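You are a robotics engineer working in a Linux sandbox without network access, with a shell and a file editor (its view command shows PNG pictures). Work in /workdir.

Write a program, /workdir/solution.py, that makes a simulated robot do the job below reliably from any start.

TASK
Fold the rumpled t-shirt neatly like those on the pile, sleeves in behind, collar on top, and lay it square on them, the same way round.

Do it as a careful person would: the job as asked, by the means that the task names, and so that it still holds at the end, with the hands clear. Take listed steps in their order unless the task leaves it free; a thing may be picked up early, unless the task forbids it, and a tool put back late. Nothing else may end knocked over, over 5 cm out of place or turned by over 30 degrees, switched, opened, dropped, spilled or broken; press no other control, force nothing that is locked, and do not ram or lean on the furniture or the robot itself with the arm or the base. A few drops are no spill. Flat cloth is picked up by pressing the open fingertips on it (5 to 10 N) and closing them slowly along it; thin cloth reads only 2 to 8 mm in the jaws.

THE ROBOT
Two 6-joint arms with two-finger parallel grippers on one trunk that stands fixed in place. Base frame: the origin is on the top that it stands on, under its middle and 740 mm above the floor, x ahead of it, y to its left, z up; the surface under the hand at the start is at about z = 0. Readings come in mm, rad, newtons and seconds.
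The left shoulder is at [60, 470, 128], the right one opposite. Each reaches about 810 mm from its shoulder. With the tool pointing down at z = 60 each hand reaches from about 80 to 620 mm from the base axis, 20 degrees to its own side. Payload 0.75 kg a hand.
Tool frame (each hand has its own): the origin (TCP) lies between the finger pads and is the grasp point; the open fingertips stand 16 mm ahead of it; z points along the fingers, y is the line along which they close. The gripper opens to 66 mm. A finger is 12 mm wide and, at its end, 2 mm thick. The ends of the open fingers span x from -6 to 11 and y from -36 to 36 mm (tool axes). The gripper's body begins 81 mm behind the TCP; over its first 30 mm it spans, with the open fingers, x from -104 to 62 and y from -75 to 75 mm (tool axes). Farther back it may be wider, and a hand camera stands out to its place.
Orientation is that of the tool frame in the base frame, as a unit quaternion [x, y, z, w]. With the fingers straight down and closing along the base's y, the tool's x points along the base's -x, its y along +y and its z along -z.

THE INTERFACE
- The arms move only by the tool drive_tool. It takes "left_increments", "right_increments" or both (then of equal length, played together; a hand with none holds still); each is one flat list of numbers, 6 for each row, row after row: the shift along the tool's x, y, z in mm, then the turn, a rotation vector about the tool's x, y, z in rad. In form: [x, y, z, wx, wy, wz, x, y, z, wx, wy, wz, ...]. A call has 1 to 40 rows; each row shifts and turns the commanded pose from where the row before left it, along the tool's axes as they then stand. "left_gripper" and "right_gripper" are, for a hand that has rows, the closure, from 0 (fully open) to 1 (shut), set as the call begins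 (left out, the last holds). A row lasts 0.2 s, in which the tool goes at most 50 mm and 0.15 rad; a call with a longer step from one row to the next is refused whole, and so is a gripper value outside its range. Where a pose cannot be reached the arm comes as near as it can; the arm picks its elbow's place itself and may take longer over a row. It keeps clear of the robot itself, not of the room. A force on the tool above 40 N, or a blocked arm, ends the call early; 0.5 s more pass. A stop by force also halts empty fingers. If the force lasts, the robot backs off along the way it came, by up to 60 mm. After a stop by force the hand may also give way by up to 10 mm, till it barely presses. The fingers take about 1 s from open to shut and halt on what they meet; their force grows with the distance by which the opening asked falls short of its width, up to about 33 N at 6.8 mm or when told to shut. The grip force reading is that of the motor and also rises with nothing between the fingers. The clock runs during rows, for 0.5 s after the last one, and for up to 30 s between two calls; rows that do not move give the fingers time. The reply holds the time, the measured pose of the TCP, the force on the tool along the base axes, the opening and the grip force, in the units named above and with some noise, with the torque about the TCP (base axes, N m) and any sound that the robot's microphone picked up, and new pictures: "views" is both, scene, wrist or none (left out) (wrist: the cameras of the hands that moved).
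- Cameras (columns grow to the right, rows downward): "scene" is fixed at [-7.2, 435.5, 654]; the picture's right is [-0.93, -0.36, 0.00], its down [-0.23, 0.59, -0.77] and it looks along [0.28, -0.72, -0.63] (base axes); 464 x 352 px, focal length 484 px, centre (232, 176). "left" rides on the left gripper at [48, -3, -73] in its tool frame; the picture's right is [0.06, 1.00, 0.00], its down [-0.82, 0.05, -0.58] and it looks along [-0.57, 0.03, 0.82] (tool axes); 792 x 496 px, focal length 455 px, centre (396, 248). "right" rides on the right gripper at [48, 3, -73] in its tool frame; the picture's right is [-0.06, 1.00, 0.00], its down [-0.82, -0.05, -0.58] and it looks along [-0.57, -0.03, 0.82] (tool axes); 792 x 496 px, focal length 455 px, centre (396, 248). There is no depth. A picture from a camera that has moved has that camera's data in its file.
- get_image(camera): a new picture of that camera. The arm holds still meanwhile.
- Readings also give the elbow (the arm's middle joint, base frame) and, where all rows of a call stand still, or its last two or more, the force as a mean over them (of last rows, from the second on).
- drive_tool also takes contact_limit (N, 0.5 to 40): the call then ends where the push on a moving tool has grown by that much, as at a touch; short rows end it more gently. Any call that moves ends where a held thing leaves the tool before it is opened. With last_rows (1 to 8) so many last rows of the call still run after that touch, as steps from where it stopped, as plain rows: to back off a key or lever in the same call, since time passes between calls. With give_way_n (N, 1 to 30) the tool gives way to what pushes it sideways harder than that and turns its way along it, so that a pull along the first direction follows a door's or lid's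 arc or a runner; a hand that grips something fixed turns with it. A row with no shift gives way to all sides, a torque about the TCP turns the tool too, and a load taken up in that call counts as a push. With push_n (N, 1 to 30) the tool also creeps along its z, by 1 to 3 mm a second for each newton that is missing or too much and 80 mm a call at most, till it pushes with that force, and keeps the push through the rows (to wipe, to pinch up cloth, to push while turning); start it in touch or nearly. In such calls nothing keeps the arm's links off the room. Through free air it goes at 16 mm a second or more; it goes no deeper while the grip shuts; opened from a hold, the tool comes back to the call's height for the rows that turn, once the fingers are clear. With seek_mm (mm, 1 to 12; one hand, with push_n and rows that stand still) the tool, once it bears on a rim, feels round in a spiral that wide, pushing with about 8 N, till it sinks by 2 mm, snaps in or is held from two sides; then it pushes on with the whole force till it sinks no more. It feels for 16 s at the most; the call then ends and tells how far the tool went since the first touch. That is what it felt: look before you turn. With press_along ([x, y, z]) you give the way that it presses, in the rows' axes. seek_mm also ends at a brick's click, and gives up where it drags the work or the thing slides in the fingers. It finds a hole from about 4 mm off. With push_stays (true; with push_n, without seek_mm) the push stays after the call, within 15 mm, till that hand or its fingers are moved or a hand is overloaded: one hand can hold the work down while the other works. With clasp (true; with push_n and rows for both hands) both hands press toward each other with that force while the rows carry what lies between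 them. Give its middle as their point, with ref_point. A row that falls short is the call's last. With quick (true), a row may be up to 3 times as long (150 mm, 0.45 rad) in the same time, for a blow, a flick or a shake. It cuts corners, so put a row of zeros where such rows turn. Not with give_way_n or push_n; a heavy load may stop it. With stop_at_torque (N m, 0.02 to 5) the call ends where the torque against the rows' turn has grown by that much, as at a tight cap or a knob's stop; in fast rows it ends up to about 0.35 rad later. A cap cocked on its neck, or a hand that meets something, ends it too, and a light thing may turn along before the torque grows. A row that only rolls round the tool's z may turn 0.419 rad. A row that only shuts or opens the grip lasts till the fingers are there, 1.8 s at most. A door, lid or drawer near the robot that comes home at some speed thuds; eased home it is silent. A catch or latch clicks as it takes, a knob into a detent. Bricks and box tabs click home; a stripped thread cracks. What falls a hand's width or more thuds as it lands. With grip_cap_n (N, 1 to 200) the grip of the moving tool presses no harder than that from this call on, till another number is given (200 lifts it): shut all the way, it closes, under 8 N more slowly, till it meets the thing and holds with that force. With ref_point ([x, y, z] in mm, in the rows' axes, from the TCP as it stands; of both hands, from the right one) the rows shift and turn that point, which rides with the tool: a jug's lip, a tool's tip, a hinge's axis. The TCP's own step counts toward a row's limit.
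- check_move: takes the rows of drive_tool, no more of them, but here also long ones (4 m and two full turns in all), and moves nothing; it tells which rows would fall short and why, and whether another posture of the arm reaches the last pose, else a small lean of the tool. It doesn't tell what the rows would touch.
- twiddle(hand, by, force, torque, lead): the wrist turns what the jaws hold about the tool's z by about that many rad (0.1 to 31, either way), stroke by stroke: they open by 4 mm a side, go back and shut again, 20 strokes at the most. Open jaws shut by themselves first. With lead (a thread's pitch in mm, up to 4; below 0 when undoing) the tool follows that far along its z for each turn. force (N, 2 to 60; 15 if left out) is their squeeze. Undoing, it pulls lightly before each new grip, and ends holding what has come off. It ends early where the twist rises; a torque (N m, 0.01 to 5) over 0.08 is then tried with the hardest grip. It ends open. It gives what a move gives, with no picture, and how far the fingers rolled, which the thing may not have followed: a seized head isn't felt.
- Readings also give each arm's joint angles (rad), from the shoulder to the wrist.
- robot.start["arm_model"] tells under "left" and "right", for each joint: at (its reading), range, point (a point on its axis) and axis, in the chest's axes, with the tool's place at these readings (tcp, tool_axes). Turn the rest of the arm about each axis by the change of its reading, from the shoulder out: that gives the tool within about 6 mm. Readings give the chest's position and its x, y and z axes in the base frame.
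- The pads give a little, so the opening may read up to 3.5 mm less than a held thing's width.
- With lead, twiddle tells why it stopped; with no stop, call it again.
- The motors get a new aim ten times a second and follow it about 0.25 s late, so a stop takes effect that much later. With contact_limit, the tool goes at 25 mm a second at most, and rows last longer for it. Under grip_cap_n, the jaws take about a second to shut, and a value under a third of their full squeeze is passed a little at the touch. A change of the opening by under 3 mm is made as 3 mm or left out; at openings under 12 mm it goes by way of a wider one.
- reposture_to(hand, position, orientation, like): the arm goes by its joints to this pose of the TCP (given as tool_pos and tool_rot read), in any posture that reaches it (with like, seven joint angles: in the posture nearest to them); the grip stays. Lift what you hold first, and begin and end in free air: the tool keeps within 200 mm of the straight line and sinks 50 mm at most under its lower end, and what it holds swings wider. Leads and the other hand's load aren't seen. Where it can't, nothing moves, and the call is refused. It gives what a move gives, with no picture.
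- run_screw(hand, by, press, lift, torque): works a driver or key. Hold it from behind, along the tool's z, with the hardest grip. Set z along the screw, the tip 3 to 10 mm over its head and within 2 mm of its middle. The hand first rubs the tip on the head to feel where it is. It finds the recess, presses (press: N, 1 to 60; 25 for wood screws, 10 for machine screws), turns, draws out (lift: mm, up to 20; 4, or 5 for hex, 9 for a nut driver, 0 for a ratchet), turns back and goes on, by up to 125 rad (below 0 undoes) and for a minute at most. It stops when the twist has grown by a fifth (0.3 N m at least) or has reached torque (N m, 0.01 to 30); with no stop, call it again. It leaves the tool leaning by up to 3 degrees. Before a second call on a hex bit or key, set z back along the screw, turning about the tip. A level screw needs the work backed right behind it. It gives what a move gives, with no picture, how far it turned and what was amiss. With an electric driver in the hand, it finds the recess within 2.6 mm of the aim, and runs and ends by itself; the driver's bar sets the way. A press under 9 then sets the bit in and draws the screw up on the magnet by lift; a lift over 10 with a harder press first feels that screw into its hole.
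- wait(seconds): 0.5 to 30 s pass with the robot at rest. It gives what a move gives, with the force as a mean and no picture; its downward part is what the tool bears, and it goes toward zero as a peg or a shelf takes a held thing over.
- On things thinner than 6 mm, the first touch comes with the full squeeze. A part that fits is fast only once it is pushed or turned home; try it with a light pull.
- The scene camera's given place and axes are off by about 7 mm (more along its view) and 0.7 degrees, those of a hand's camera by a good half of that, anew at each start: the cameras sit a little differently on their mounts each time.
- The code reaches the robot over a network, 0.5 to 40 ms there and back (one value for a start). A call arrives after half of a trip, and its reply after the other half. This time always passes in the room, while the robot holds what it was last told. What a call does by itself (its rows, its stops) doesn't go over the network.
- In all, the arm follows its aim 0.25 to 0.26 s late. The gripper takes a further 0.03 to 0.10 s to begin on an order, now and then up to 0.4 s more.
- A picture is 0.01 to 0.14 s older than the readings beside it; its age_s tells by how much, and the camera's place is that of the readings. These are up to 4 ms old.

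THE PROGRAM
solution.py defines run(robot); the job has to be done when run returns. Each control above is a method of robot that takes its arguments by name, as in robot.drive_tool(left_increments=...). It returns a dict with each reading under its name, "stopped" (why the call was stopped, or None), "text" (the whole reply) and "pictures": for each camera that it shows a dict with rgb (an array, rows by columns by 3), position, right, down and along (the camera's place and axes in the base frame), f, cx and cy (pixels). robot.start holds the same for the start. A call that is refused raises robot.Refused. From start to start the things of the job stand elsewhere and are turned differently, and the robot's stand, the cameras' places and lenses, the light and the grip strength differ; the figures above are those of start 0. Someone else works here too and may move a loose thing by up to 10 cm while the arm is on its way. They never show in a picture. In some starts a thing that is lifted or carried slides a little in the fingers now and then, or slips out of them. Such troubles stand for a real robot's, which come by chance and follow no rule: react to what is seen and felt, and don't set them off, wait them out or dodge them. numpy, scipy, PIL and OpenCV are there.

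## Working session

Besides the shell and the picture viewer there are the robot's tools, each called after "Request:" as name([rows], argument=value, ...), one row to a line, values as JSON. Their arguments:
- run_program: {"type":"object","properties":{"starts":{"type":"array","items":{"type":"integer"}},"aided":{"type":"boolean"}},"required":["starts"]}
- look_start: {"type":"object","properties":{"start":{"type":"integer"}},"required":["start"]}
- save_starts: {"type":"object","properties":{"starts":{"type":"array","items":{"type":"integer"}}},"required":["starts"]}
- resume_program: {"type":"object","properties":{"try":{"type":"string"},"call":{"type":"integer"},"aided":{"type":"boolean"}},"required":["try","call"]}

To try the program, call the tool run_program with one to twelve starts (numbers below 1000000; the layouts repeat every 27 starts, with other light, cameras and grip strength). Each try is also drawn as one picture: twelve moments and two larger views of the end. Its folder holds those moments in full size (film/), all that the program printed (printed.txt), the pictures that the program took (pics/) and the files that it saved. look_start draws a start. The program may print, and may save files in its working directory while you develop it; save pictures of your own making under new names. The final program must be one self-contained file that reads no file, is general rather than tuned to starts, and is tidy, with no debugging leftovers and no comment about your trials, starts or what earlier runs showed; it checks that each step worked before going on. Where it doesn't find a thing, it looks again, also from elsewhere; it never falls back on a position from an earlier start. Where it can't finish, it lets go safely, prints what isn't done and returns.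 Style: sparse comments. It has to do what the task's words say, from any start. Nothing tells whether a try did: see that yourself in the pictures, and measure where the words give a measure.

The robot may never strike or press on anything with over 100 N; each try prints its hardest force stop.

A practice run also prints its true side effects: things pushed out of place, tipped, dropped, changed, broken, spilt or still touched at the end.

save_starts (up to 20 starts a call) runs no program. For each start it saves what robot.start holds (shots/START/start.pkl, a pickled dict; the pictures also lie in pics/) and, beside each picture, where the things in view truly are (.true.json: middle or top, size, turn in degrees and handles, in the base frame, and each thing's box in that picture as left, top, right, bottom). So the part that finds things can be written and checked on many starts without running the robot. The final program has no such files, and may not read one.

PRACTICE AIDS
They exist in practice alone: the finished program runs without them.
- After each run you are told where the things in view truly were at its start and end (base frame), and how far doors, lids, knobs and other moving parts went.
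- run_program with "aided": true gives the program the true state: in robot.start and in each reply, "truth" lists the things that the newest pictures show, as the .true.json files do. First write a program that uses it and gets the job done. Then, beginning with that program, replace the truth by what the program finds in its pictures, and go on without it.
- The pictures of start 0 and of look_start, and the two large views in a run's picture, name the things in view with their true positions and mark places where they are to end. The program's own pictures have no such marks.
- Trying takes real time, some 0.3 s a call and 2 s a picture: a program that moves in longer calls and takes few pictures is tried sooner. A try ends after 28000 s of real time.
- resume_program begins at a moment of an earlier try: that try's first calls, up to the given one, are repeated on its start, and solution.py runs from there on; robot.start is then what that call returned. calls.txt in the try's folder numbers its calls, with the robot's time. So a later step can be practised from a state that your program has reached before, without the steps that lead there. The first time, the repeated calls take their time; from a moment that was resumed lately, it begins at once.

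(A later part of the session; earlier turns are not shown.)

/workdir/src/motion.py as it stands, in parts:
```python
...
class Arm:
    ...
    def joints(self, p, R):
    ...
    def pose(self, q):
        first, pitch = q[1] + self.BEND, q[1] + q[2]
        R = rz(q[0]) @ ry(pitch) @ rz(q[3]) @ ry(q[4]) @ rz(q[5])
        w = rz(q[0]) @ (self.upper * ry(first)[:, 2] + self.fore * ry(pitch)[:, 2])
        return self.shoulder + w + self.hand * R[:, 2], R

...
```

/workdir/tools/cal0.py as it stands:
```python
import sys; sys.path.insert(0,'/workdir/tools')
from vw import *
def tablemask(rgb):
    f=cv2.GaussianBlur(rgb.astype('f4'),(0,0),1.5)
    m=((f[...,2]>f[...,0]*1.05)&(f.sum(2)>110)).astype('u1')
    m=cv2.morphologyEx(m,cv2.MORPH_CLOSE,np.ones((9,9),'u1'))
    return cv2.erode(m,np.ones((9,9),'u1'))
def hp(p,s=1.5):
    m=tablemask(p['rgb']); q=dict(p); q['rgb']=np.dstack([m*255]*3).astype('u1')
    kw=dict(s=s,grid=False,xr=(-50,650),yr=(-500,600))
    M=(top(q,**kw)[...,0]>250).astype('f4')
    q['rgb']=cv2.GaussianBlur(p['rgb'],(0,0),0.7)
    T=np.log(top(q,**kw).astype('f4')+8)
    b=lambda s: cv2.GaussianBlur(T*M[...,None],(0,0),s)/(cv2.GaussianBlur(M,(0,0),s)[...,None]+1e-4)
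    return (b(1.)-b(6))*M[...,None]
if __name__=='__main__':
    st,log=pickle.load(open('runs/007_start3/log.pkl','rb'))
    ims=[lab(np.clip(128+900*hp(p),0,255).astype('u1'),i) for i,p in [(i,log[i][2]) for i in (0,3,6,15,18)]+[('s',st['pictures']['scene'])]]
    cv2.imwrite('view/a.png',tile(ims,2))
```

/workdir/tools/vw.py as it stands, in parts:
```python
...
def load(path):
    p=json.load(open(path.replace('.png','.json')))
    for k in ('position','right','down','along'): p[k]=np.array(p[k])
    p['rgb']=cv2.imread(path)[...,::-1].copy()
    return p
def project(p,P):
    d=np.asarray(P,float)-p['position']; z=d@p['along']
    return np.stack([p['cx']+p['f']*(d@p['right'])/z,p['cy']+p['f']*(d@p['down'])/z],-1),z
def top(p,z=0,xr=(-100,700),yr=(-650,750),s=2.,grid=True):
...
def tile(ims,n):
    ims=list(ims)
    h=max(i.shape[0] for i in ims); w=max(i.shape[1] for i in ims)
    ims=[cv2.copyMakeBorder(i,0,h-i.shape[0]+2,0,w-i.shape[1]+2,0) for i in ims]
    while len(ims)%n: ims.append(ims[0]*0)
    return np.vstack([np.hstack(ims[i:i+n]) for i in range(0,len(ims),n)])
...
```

View /workdir/view/a.png

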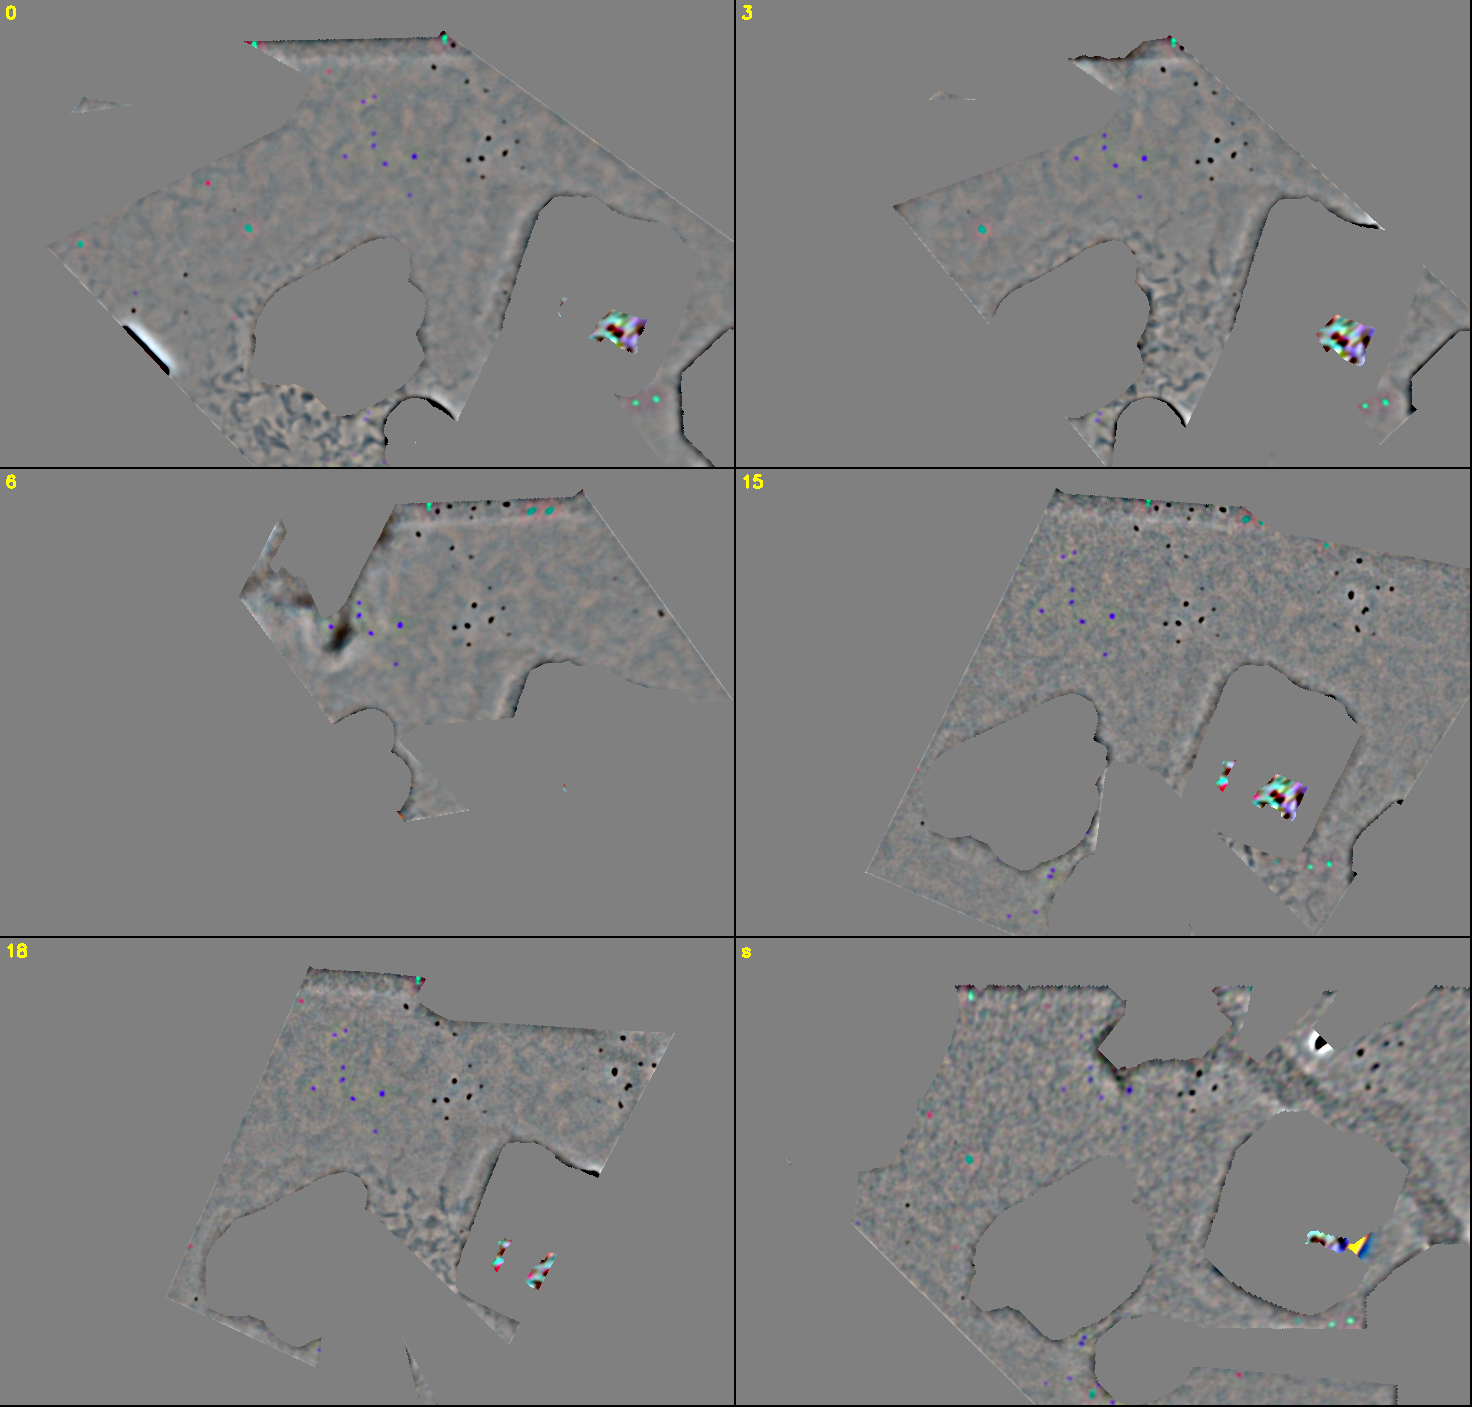

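```bash
cd /workdir; cat > tools/cal1.py <<'E'
import sys; sys.path.insert(0,'/workdir/tools')
from vw import *
from cal0 import tablemask
from scipy import ndimage, optimize, sparse
from scipy.spatial import cKDTree
from scipy.spatial.transform import Rotation as Rot
def specks(p,s=1.5):
    m=tablemask(p['rgb']); q=dict(p); q['rgb']=np.dstack([m*255]*3).astype('u1')
    kw=dict(s=s,grid=False,xr=(-50,650),yr=(-560,660))
    M=(top(q,**kw)[...,0]>250).astype('f4')
    q['rgb']=cv2.GaussianBlur(p['rgb'],(0,0),max(0.5,0.4*s*p['f']/p['position'][2]*0.8))
    T=np.log(top(q,**kw).astype('f4')+8)
    b=lambda s: cv2.GaussianBlur(T*M[...,None],(0,0),s)/(cv2.GaussianBlur(M,(0,0),s)[...,None]+1e-4)
    D=(b(1.)-b(4))*M[...,None]
    A=np.sqrt((D**2).sum(2))
    noise=cv2.GaussianBlur(np.minimum(A,0.06),(0,0),12)/(cv2.GaussianBlur(M,(0,0),12)+1e-4)
    pk=(A==ndimage.maximum_filter(A,7))&(A>np.maximum(4.*noise,0.04))&(cv2.erode(M,np.ones((7,7)))>0)
    out=[]
    for i,j in zip(*np.nonzero(pk)):
        w=np.maximum((D[i-4:i+5,j-4:j+5]@D[i,j])/A[i,j]**2-0.4,0)
        if w.shape!=(9,9) or w[[0,-1]].max()>0.1 or w[:,[0,-1]].max()>0.1: continue
        di,dj=ndimage.center_of_mass(w)
        P=np.array([650-(i+di-4)*s,660-(j+dj-4)*s,0])
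        out.append(np.r_[P[:2],project(p,P)[0],D[i,j]/A[i,j]])
    return np.array(out).reshape(-1,7)
def match(a,b):
    if len(a)<4 or len(b)<4: return []
    za=a[:,0]+1j*a[:,1]; zb=b[:,0]+1j*b[:,1]
    I,J=np.nonzero((np.abs(za[:,None]-zb)<80)&(a[:,4:]@b[:,4:].T>0.85))
    if len(I)<4: return []
    best=[]
    for k in range(len(I)):
        d=np.abs(za[I]-za[I[k]])
        for l in np.nonzero((d>30)&(d<250)&(np.arange(len(I))>k))[0]:
            r=(zb[J[l]]-zb[J[k]])/(za[I[l]]-za[I[k]])
            if abs(r-1)>0.17: continue
            e=np.abs((za[I]-za[I[k]])*r+zb[J[k]]-zb[J])
            ok=e<2.5+0.015*d
            if ok.sum()>len(best): best=np.nonzero(ok)[0]
    if len(set(I[best]))<5 or len(set(J[best]))<5: return []
    return list(zip(I[best],J[best]))
def load_run(s):
    st,log=pickle.load(open(f'runs/007_start{s}/log.pkl','rb'))
    log=[('scene',st,st['pictures']['scene'])]+log
    S=[specks(p) for _,_,p in log]
    pairs=[]
    for i in range(len(log)):
        for j in range(i):
            pairs+=[(i,j,*S[i][a,2:4],*S[j][b,2:4]) for a,b in match(S[i],S[j])]
    for _,r,p in log: p.pop('rgb'); r.pop('pictures',None)
    return log,np.array(pairs),[len(x) for x in S]
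if __name__=='__main__':
    for s in map(int,sys.argv[1:]):
        d=load_run(s); pickle.dump(d,open(f'/tmp/cal{s}.pkl','wb')); print(s,d[2],len(d[1]))
E
time (python3 tools/cal1.py 0 1 2 3 4 5 & python3 tools/cal1.py 6 7 8 9 10 11; wait)
cat > tools/cal2.py <<'E'
import sys,pickle,numpy as np
from scipy import optimize
from scipy.spatial.transform import Rotation as Rot
np.set_printoptions(precision=1,suppress=True,linewidth=200)
def setup(s):
    log,pairs,_=pickle.load(open(f'/tmp/cal{s}.pkl','rb'))
    C=np.array([p['position'] for _,_,p in log]); A=np.array([np.c_[p['right'],p['down'],p['along']] for _,_,p in log])
    K=np.array([[p['f'],p['cx'],p['cy']] for _,_,p in log])
    T=np.array([r[n+'_tool_pos'] if n!='scene' else p['position'] for n,r,p in log]); R=np.array([Rot.from_quat(r[n+'_tool_rot']).as_matrix() if n!='scene' else np.eye(3) for n,r,p in log])
    def hit(C,A,i,uv):
        d=np.einsum('nij,nj->ni',A[i],np.c_[(uv-K[i,1:])/K[i,:1],np.ones(len(i))]); return (C[i]-d*(C[i,2]/d[:,2])[:,None])[:,:2]
    i,j=pairs[:,0].astype(int),pairs[:,1].astype(int)
    def gap(C,A): return (hit(C,A,i,pairs[:,2:4])-hit(C,A,j,pairs[:,4:6]))
    return log,C,A,T,R,gap,i,j
if __name__=='__main__':
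    log,C,A,T,R,gap,i,j=setup(int(sys.argv[1])); n=len(log)
    def f(x):
        x=x.reshape(n,6); Q=Rot.from_rotvec(np.radians(x[:,3:])).as_matrix()
        g=gap(T+x[:,:3]+np.einsum('nij,nj->ni',Q,C-T),Q@A).ravel()
        g=g/(1+g*g/2)**.25
        w=np.ones((n,6))/[5,5,5,4,4,4]; w[0]=1/np.array([5,5,5,.5,.5,.5])
        return np.r_[g*.7,(x*w).ravel()]
    x=optimize.least_squares(f,np.zeros(6*n),max_nfev=40).x.reshape(n,6)
    print('med gap',np.median(np.abs(f(x)[:2*len(i)])))
    for k in range(n):
        nm,r,p=log[k]; c=((i==k)|(j==k)).sum()
        if c>20: print(k,nm[0],c,'dp',x[k,:3],'dr base',x[k,3:],'dr tool',R[k].T@x[k,3:],'dp tool',R[k].T@x[k,:3],np.array(r.get(nm+'_joint angles',[0]*7))[[0,1,3,4,5,6]])
E
python3 tools/cal2.py 3; python3 tools/cal2.py 7
```

```text
6 [12, 40, 32, 45, 26, 20, 38, 20, 12, 8, 6, 12, 8, 12, 8, 21, 45, 43, 39, 34, 14, 33, 22, 14, 1, 11, 14, 17, 17, 14, 10] 2316
7 [48, 46, 38, 57, 26, 26, 40, 32, 16, 12, 6, 13, 14, 12, 9, 22, 55, 53, 32, 36, 14, 42, 24, 15, 4, 12, 20, 14, 10, 13, 15] 3393
8 [43, 39, 34, 49, 31, 20, 45, 21, 14, 9, 10, 8, 11, 17, 13, 24, 42, 34, 36, 24, 20, 40, 18, 18, 6, 15, 14, 7, 13, 15, 9] 2173
9 [35, 43, 36, 57, 28, 16, 38, 30, 20, 16, 7, 7, 15, 22, 8, 19, 51, 55, 51, 30, 25, 30, 23, 8, 7, 18, 19, 12, 15, 7, 14] 3043
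10 [49, 39, 36, 48, 26, 17, 42, 22, 15, 12, 5, 9, 9, 18, 14, 17, 46, 43, 37, 28, 17, 36, 17, 14, 7, 11, 15, 9, 11, 8, 8] 2145
11 [33, 38, 35, 47, 21, 14, 34, 23, 16, 13, 6, 7, 6, 18, 8, 16, 42, 46, 42, 29, 21, 38, 17, 9, 6, 18, 20, 9, 18, 11, 12] 2399
0 [29, 50, 45, 60, 31, 16, 41, 30, 18, 14, 7, 9, 14, 26, 11, 15, 46, 44, 43, 28, 25, 27, 22, 11, 6, 21, 20, 8, 15, 11, 9] 2852
1 [38, 46, 43, 49, 23, 24, 38, 26, 15, 10, 6, 15, 11, 11, 7, 19, 56, 47, 34, 38, 14, 38, 28, 13, 5, 10, 16, 14, 12, 11, 12] 3255
2 [49, 47, 38, 68, 26, 25, 45, 29, 17, 11, 9, 11, 13, 20, 11, 21, 45, 40, 34, 31, 15, 36, 16, 19, 3, 13, 15, 6, 16, 11, 6] 3074
3 [37, 34, 32, 42, 27, 17, 40, 28, 20, 13, 5, 4, 13, 19, 13, 16, 54, 44, 36, 32, 19, 39, 21, 19, 7, 17, 18, 9, 8, 17, 12] 3249
4 [28, 47, 34, 53, 33, 16, 43, 24, 19, 14, 10, 8, 11, 21, 17, 18, 36, 35, 33, 26, 16, 44, 25, 14, 8, 12, 19, 4, 17, 7, 5] 2111
5 [38, 40, 37, 52, 31, 14, 45, 31, 21, 14, 10, 7, 16, 25, 11, 20, 53, 48, 47, 32, 26, 34, 23, 13, 7, 19, 18, 11, 18, 10, 13] 3745
med gap 0.05840636668045204
0 s 262 dp [-7.3  7.2 17.5] dr base [ 0.1  0.6 -0.3] dr tool [ 0.1  0.6 -0.3] dp tool [-7.3  7.2 17.5] [0 0 0 0 0 0]
1 l 348 dp [-1.2  5.3 -8.5] dr base [ 2.3 -0.3 -0.2] dr tool [ 1.3 -1.5  1.3] dp tool [-9.  -3.9  2.5] [ 1.  -0.2  0.9 -0.   1.6 -2.9]
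2 l 302 dp [-1.6  4.2 -9.7] dr base [ 2.1 -1.  -0.1] dr tool [ 1.2 -1.5  1.4] dp tool [-10.2  -1.7   2.6] [ 1.3  0.   0.7 -0.   1.5 -2.9]
3 l 353 dp [-2.3  6.  -7.3] dr base [ 1.9  0.9 -0.4] dr tool [ 1.2 -1.4  1.1] dp tool [-7.1 -5.8  3.4] [ 0.5 -0.   0.7  0.   1.8 -3. ]
4 l 294 dp [-2.4  6.1 -9.4] dr base [ 2.4 -0.5 -0.5] dr tool [ 1.4 -1.6  1.3] dp tool [-10.3  -3.1   4. ] [ 1.   0.3  0.7 -0.   1.5 -2.9]
5 l 164 dp [-1.9  6.9 -9.3] dr base [ 2.3  0.3 -0.9] dr tool [ 1.1 -1.5  1.6] dp tool [-9.2 -5.9  4.4] [ 0.7 -0.3  1.7 -0.   1.  -3. ]
6 l 397 dp [ 4.1  3.5 -4.3] dr base [ 1.3  0.6 -1.1] dr tool [-0.4  1.4  1.1] dp tool [-0.1  5.3  4.3] [ 0.8  0.   1.4 -0.   1.8  0. ]
7 l 328 dp [ 3.5  2.9 -5. ] dr base [ 1.5  0.4 -1.2] dr tool [-0.5  1.4  1.3] dp tool [0.5 4.4 5. ] [ 1.   0.3  1.3 -0.   1.6  0. ]
8 l 259 dp [ 3.4  2.3 -5.9] dr base [ 1.5  0.3 -1.3] dr tool [-0.5  1.4  1.3] dp tool [0.1 4.  6. ] [ 1.   0.6  1.  -0.   1.6  0. ]
9 l 38 dp [ 4.4 12.3 -4.8] dr base [ 1.4  0.1 -1.5] dr tool [-1.1 -0.8  1.5] dp tool [-11.3   6.4   5. ] [ 0.8  0.1  1.7 -0.   1.3  1.5]
12 l 156 dp [ 3.3  3.5 -4.7] dr base [ 1.6  0.4 -1.4] dr tool [-0.5  1.5  1.4] dp tool [1.3 4.6 4.8] [ 1.  -0.1  2.  -0.   1.3 -0. ]
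13 l 177 dp [ 3.2 -0.6 -5.6] dr base [ 1.6 -0.  -1.2] dr tool [-0.3  1.4  1.4] dp tool [0.2 2.5 6. ] [ 1.1  0.9  0.4 -0.   1.4  0. ]
14 l 122 dp [ 1.6  4.6 -5.3] dr base [ 1.3  0.6 -0.9] dr tool [-0.6  1.4  0.7] dp tool [0.3 4.  6. ] [ 0.9  0.5  1.  -0.   2.1  0. ]
15 l 44 dp [-4.1 12.2 -4.9] dr base [ 2.  -0.1 -1.2] dr tool [ 1.  -1.7  1.2] dp tool [-12.7  -2.2   5. ] [ 0.8  0.5  0.9 -0.   1.7  2.9]
16 r 419 dp [ 1.6 -4.2 -4.8] dr base [-2.6  0.4  2.8] dr tool [ 1.5 -2.1 -2.9] dp tool [-5.8  2.7  1.7] [ 0.9 -0.2  1.   0.   1.6  2.9]
17 r 385 dp [ 3.4 -2.8 -4.7] dr base [-2.8 -0.7  2.5] dr tool [ 1.5 -2.2 -2.8] dp tool [-5.4  3.1  1.7] [ 1.2 -0.   0.8  0.   1.5  2.9]
18 r 335 dp [ 0.7 -2.8 -4.5] dr base [-1.9  1.8  3.1] dr tool [ 1.5 -2.3 -3. ] dp tool [-3.6  2.2  3.3] [ 0.4 -0.1  0.8  0.   1.8  2.9]
19 r 369 dp [ 2.4 -3.7 -4.7] dr base [-2.5  0.5  2.9] dr tool [ 1.5 -2.2 -2.8] dp tool [-5.   3.1  2.6] [1.  0.3 0.8 0.  1.5 2.9]
20 r 216 dp [ 0.8 -2.3 -5.8] dr base [-2.2  1.4  2.7] dr tool [ 1.4 -2.3 -2.7] dp tool [-4.3  1.5  4.3] [ 0.7 -0.3  1.8  0.   1.1  2.9]
21 r 365 dp [-1.9 -8.3 -1.4] dr base [-2.   2.2  3. ] dr tool [-0.3  3.  -3. ] dp tool [ 7.5 -4.1  1.4] [0.8 0.  1.4 0.  1.8 0. ]
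22 r 238 dp [-0.3 -8.4 -1.3] dr base [-2.3  2.   2.9] dr tool [-0.4  3.1 -2.9] dp tool [ 7.2 -4.4  1.2] [1.  0.3 1.3 0.  1.6 0. ]
23 r 217 dp [ 0.2 -7.9 -1.8] dr base [-2.4  1.9  2.9] dr tool [-0.4  3.  -2.9] dp tool [ 6.6 -4.3  1.8] [ 1.   0.6  1.   0.   1.6 -0. ]
24 r 115 dp [-1. -5. -1.] dr base [-1.9  2.   2.5] dr tool [-2.8  0.2 -2.5] dp tool [3.2 4.  1.1] [ 0.8  0.1  1.7  0.   1.3 -1.5]
25 r 125 dp [-2.8 -5.1 -2.7] dr base [-1.5  2.9  2.7] dr tool [ 3.   1.2 -2.7] dp tool [-1.2 -5.7  2.8] [0.8 0.1 1.7 0.  1.3 1.5]
26 r 119 dp [-3.7 -4.9 -2.4] dr base [-1.   2.9  2.8] dr tool [-0.3  3.1 -2.7] dp tool [ 5.5 -2.7  2.4] [ 0.5  0.1  1.7  0.   1.3 -0. ]
27 r 110 dp [-0.9 -9.  -2.7] dr base [-2.3  1.9  2.8] dr tool [-0.4  2.9 -2.8] dp tool [ 8.1 -3.8  2.8] [ 1.  -0.1  2.   0.   1.3  0. ]
29 r 226 dp [-1.1 -7.4  2.5] dr base [-1.5  3.1  2.7] dr tool [-0.3  3.1 -3.1] dp tool [ 7.1 -3.5  0.3] [ 0.9  0.5  1.1  0.   2.  -0. ]
med gap 0.05853127628242263
0 s 234 dp [ 0.9 -1.2 -6.5] dr base [ 0.1 -0.5  0.1] dr tool [ 0.1 -0.5  0.1] dp tool [ 0.9 -1.2 -6.5] [0 0 0 0 0 0]
1 l 419 dp [ 1.  -0.9 -2.1] dr base [ 0.9 -1.3  0.7] dr tool [1.6 0.4 0.6] dp tool [-0.4 -0.3  2.4] [ 1.  -0.2  1.  -0.   1.6 -2.9]
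2 l 285 dp [ 1.9 -0.2 -2.1] dr base [ 0.3 -1.6  0.8] dr tool [1.5 0.5 0.7] dp tool [-0.8 -2.   1.9] [ 1.3 -0.   0.8 -0.   1.5 -2.9]
3 l 493 dp [-2.4 -2.1 -2.5] dr base [ 1.4 -0.8  0.7] dr tool [1.7 0.4 0.3] dp tool [-2.9  2.5  1.4] [ 0.5 -0.   0.7  0.   1.8 -3. ]
4 l 275 dp [-0.8 -0.7 -1.2] dr base [ 0.9 -1.7  0.2] dr tool [1.6 0.4 1. ] dp tool [-0.8  0.9  1.1] [ 1.   0.3  0.8 -0.   1.5 -3. ]
5 l 237 dp [-1.8 -2.5 -0.8] dr base [ 1.7 -1.5 -0.7] dr tool [1.4 0.4 1.9] dp tool [-0.9  3.   0.8] [ 0.7 -0.3  1.7 -0.   1.1 -3. ]
6 l 382 dp [ 3.1  3.  -0. ] dr base [ 1.9 -1.  -0.6] dr tool [-2.   0.8  0.6] dp tool [0.2 4.3 0. ] [ 0.8  0.   1.4 -0.   1.7  0. ]
7 l 371 dp [3.7 2.3 0.8] dr base [ 1.7 -1.3 -1. ] dr tool [-2.   0.7  0.9] dp tool [-0.   4.4 -0.7] [ 1.   0.3  1.3 -0.   1.6  0. ]
8 l 190 dp [2.6 2.1 1. ] dr base [ 1.7 -1.4 -1. ] dr tool [-2.1  0.7  1. ] dp tool [ 0.5  3.3 -1. ] [ 1.   0.6  1.  -0.   1.6  0. ]
9 l 39 dp [-1.7  1.7  0.5] dr base [ 1.4 -0.7 -1.5] dr tool [-0.6 -1.5  1.5] dp tool [ 0.1  2.4 -0.4] [ 0.8  0.1  1.7 -0.   1.3  1.5]
11 l 82 dp [-0.4  2.5  0.6] dr base [ 2.3 -0.2 -1.6] dr tool [-2.2  0.8  1.5] dp tool [ 1.5  2.  -0.6] [ 0.5  0.1  1.7 -0.   1.3 -0. ]
12 l 168 dp [4.4 1.4 1. ] dr base [ 1.6 -1.3 -1.6] dr tool [-2.   0.7  1.6] dp tool [-1.   4.5 -1. ] [ 1.  -0.1  2.  -0.   1.3  0. ]
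13 l 100 dp [1.3 2.6 0.3] dr base [ 1.6 -1.6 -0.4] dr tool [-1.9  0.7  1.2] dp tool [ 1.5  2.4 -0.9] [ 1.1  0.9  0.5 -0.   1.4 -0. ]
14 l 89 dp [2.5 1.5 1.2] dr base [ 1.7 -1.1 -0.7] dr tool [-2.   0.8 -0.1] dp tool [ 0.2  2.9 -1.2] [ 0.9  0.5  1.  -0.   2.1 -0. ]
15 l 123 dp [-2.6 -1.4  0.1] dr base [ 1.1 -1.3 -0.6] dr tool [ 1.7 -0.3  0.6] dp tool [-0.   2.9 -0.1] [ 0.8  0.5  0.9 -0.   1.7  2.9]
16 r 464 dp [-2.2 -2.2 -0.6] dr base [-0.9 -1.2  2.2] dr tool [ 0.4  0.1 -2.6] dp tool [-2.5 -1.  -1.7] [ 1.  -0.2  0.9 -0.   1.6  3. ]
17 r 456 dp [-1.3 -4.5 -0.6] dr base [-0.6 -1.7  1.9] dr tool [ 0.4  0.1 -2.6] dp tool [-3.4 -0.4 -3.2] [ 1.3 -0.   0.8 -0.   1.5  3. ]
18 r 278 dp [-2.6  1.3 -0.8] dr base [-1.2 -0.5  2.5] dr tool [ 0.3  0.  -2.8] dp tool [-1.4 -2.7 -0.3] [ 0.5 -0.   0.7 -0.   1.8  3. ]
19 r 394 dp [-2.7 -2.6  1. ] dr base [-0.7 -1.   2.3] dr tool [ 0.4  0.1 -2.6] dp tool [-2.2 -1.4 -2.9] [ 1.   0.3  0.8 -0.   1.4  3. ]
20 r 128 dp [-3.3 -0.5  0.5] dr base [-0.8 -0.8  2.2] dr tool [ 0.3  0.1 -2.5] dp tool [-1.7 -2.1 -2. ] [ 0.7 -0.3  1.8 -0.   1.1  3. ]
21 r 419 dp [0.2 0.1 1.9] dr base [0.3 0.5 2.8] dr tool [-0.6  0.  -2.8] dp tool [-0.3 -0.1 -1.9] [ 0.8  0.   1.4 -0.   1.7  0. ]
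22 r 275 dp [-0.1 -0.4  2.9] dr base [0.3 0.6 2.7] dr tool [-0.6  0.  -2.7] dp tool [ 0.5 -0.2 -2.9] [ 1.   0.3  1.3 -0.   1.6  0. ]
23 r 136 dp [-0.2 -0.7  3.4] dr base [0.3 0.5 2.7] dr tool [-0.6 -0.  -2.7] dp tool [ 0.7 -0.2 -3.4] [ 1.   0.6  1.  -0.   1.6  0. ]
25 r 80 dp [-1.   0.5  2.7] dr base [0.3 0.3 2.6] dr tool [-0.1  0.4 -2.6] dp tool [ 1.  -0.3 -2.7] [ 0.8  0.1  1.7 -0.   1.3  1.5]
26 r 169 dp [-0.5  1.4  2.6] dr base [0.6 0.4 2.6] dr tool [-0.6  0.  -2.6] dp tool [-0.1  1.5 -2.7] [ 0.5  0.1  1.7 -0.   1.3  0. ]
27 r 173 dp [0.5 0.  2.8] dr base [0.3 0.6 2.6] dr tool [-0.6  0.  -2.6] dp tool [-0.2 -0.5 -2.8] [ 1.  -0.1  2.  -0.   1.3  0. ]
28 r 55 dp [-1.  -2.7  3. ] dr base [-0.2 -0.3  2.7] dr tool [-0.6  0.  -2.6] dp tool [ 1.6 -0.4 -3.9] [ 1.1  0.9  0.5 -0.   1.4  0. ]
29 r 168 dp [1.5 1.5 2.9] dr base [1.  1.4 2.4] dr tool [-0.5  0.  -2.9] dp tool [-0.7 -0.3 -3.5] [ 0.9  0.5  1.  -0.   2.1  0. ]
30 r 94 dp [-1.3  1.7  3. ] dr base [0.1 0.3 2.8] dr tool [ 0.3 -0.2 -2.8] dp tool [-0.2 -2.1 -3. ] [ 0.8  0.5  0.9 -0.   1.7 -2.9]
real	0m19.877s
user	0m34.437s
sys	0m3.806s
```

```bash
cd /workdir; cat > tools/cal3.py <<'E'
import sys; sys.path.insert(0,'/workdir/tools'); sys.path.insert(0,'/workdir/src')
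from cal2 import *
from motion import *
np.set_printoptions(precision=1,suppress=True,linewidth=200)
def study(s,use=None,sag=True,show=True):
    log,C,A,T,R,gap,i,j=setup(s); n=len(log)
    st=pickle.load(open(f'shots/{s}/start.pkl','rb')); arms={h:Arm(h,st) for h in('left','right')}
    Q=[None if nm=='scene' else arms[nm].joints(T[k],R[k]) for k,(nm,r,p) in enumerate(log)]
    def cams(x):
        C2,A2,T2=C.copy(),A.copy(),T.copy()
        C2[0]=C[0]+x[30:33]; A2[0]=Rot.from_rotvec(np.radians(x[33:36])).as_matrix()@A[0]
        for k in range(1,n):
            nm=log[k][0]; y=x[:15] if nm=='left' else x[15:30]; q=Q[k]
            if q is None: continue
            d=np.radians(y[:6]).copy()
            s1,s2,s3=np.sin(q[1]+.196),np.sin(q[1]+q[2]),np.sin(q[1]+q[2]+q[4])
            if sag: d[[1,2,4]]+=np.radians(y[12:15]*[ (s1*.5+s2*.4+s3*.1),(s2*.8+s3*.2),s3])
            p,Rt=arms[nm].pose(q+d); T2[k]=p
            C2[k]=p+Rt@(R[k].T@(C[k]-T[k])+y[6:9]); A2[k]=Rt@Rot.from_rotvec(np.radians(y[9:12])).as_matrix()@R[k].T@A[k]
        return C2,A2,T2
    sel=np.ones(len(i),bool) if use is None else np.isin(i,use)&np.isin(j,use)
    sig=np.r_[np.tile([1,1,1,2,2,2,2.5,2.5,2.5,.3,.3,.3,1,1,1],2),[5,5,5,.5,.5,.5]]
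    def f(x):
        g=gap(*cams(x)[:2])[sel].ravel(); g=g/(1+g*g)**.25
        return np.r_[g,x/sig]
    x=optimize.least_squares(f,np.zeros(36),max_nfev=30).x
    e=np.linalg.norm(gap(*cams(x)[:2]),axis=1)
    print(s,'pct',np.percentile(e,[50,90,97]),'raw',np.percentile(np.linalg.norm(gap(C,A),axis=1),[50,90]))
    if show: print('    L',x[:15],'\n    R',x[15:30],'S',x[30:])
    return cams(x)[2]
for s in range(8):
    T0=study(s)
    T1=study(s,[0,1,2,6,7,16,17,21,22],show=False); print('      tcp diff',np.abs(T1-T0).max(0))
E
python3 tools/cal3.py
```

```text
0 pct [ 0.6  2.5 17.5] raw [31.1 59. ]
    L [-1.7 -0.4  0.6  2.6 -2.2 -0.9  5.9  2.8 -1.2 -0.   0.1 -0.2  0.3 -0.1 -0.2] 
    R [ 0.5  0.7 -0.2 -2.8  1.8 -4.2 -2.1  1.6 -6.  -0.2 -0.1 -0.2 -0.3 -0.1  0.1] S [  8.2 -10.7  -2.    0.5   0.6  -0.7]
0 pct [ 1.   3.7 19.9] raw [31.1 59. ]
      tcp diff [3.6 2.7 3.9]
1 pct [ 0.4  1.1 15.4] raw [17.4 32.3]
    L [ 0.4  0.5 -0.3 -1.1  0.9  0.3  2.8  0.2 -0.4 -0.7  0.2 -0.  -0.2 -0.1 -0. ] 
    R [ 0.3  0.1  0.3 -0.8 -0.2 -1.1 -0.9 -1.2  3.3 -0.5  0.   0.1  0.2 -0.3  0.1] S [ 1.2 -6.7  3.2  0.9 -0.3 -0.5]
1 pct [ 1.3  3.8 16.6] raw [17.4 32.3]
      tcp diff [3.7 4.2 4.9]
2 pct [ 0.5  1.4 21.9] raw [25.8 50.3]
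    L [-1.5  0.5 -0.2  1.5 -2.3 -1.2 -2.6  4.7  6.1  0.2  0.3 -0.1 -0.1  0.  -0.3] 
    R [-1.1  0.1  0.2  1.2  1.3  1.3  1.2  0.9  1.   0.5  0.2 -0.   0.1 -0.1 -0.1] S [ 6.4  5.6  2.9  0.5  0.2 -1. ]
2 pct [ 1.   4.3 22. ] raw [25.8 50.3]
      tcp diff [3.1 2.9 3.4]
3 pct [0.5 1.3 9.4] raw [25.7 52.9]
    L [-0.3 -0.  -0.3  0.7  1.5  0.7 -6.2  0.8  7.   0.3 -0.1  0.2  0.1  0.3  0. ] 
    R [-0.5  0.3 -0.4  0.5  2.8 -3.4  0.4  0.7  4.2  0.4  0.4  0.2 -0.2  0.1  0.3] S [-3.9  2.2 12.1  0.   0.8 -0.3]
3 pct [ 1.3  3.8 11.7] raw [25.7 52.9]
      tcp diff [4.1 4.3 5.5]
4 pct [ 0.6 10.9 20. ] raw [29.8 56.9]
    L [-1.2  0.6 -0.4  4.   1.3  0.9 -0.6 -0.3  3.7 -0.3 -0.  -0.  -0.2  0.2  0.1] 
    R [-1.1 -1.5  1.4  4.8 -0.6 -0.5  1.8 -0.9 -5.6 -0.1  0.1 -0.1  0.8 -0.2 -0.2] S [-10.4  -2.4   0.3   0.3  -0.5   0.7]
4 pct [ 0.6 13.3 20.7] raw [29.8 56.9]
      tcp diff [2.9 2.4 3.8]
5 pct [0.4 1.  3.3] raw [10.  22.4]
    L [-0.1  0.7 -0.7  1.5  1.7 -0.2  1.7  1.3 -4.5 -0.3 -0.   0.1 -0.3  0.1 -0. ] 
    R [ 0.4  0.1 -0.1  0.1 -0.3  0.   1.6 -2.5  3.2 -0.3 -0.1  0.3  0.2 -0.1  0.1] S [-4.1 -1.1  1.6  0.1 -0.1  0.6]
5 pct [1.  2.4 4.9] raw [10.  22.4]
      tcp diff [4.3 4.1 4.6]
6 pct [0.3 0.7 1. ] raw [23.4 47.2]
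    L [ 1.6 -0.6  0.6 -2.4  0.9  0.3  1.1 -0.3  0.2 -0.  -0.1  0.   0.1 -0.  -0. ] 
    R [ 1.5  0.   0.3 -2.4 -1.9  1.5 -0.8  2.7  1.4  0.3  0.9  0.1  0.1 -0.3  0.2] S [-9.5  1.5 -1.   0.2 -0.3  1.4]
6 pct [0.9 3.  4.6] raw [23.4 47.2]
      tcp diff [2.1 2.9 1.7]
7 pct [0.4 0.8 1.3] raw [15.1 27.3]
    L [-0.6  0.2 -0.2  2.1  0.3  0.5  0.2  2.8 -1.9 -0.1  0.5  0.  -0.1 -0.1  0.1] 
    R [-0.2  0.1  0.3  0.4 -0.2 -2.6  0.3 -1.1 -5.9 -0.2  0.1 -0.1 -0.2 -0.1  0.1] S [-4.2  4.9 -1.6  0.1 -0.6 -0.1]
7 pct [0.8 2.5 3.3] raw [15.1 27.3]
      tcp diff [2.7 2.7 3.6]
```

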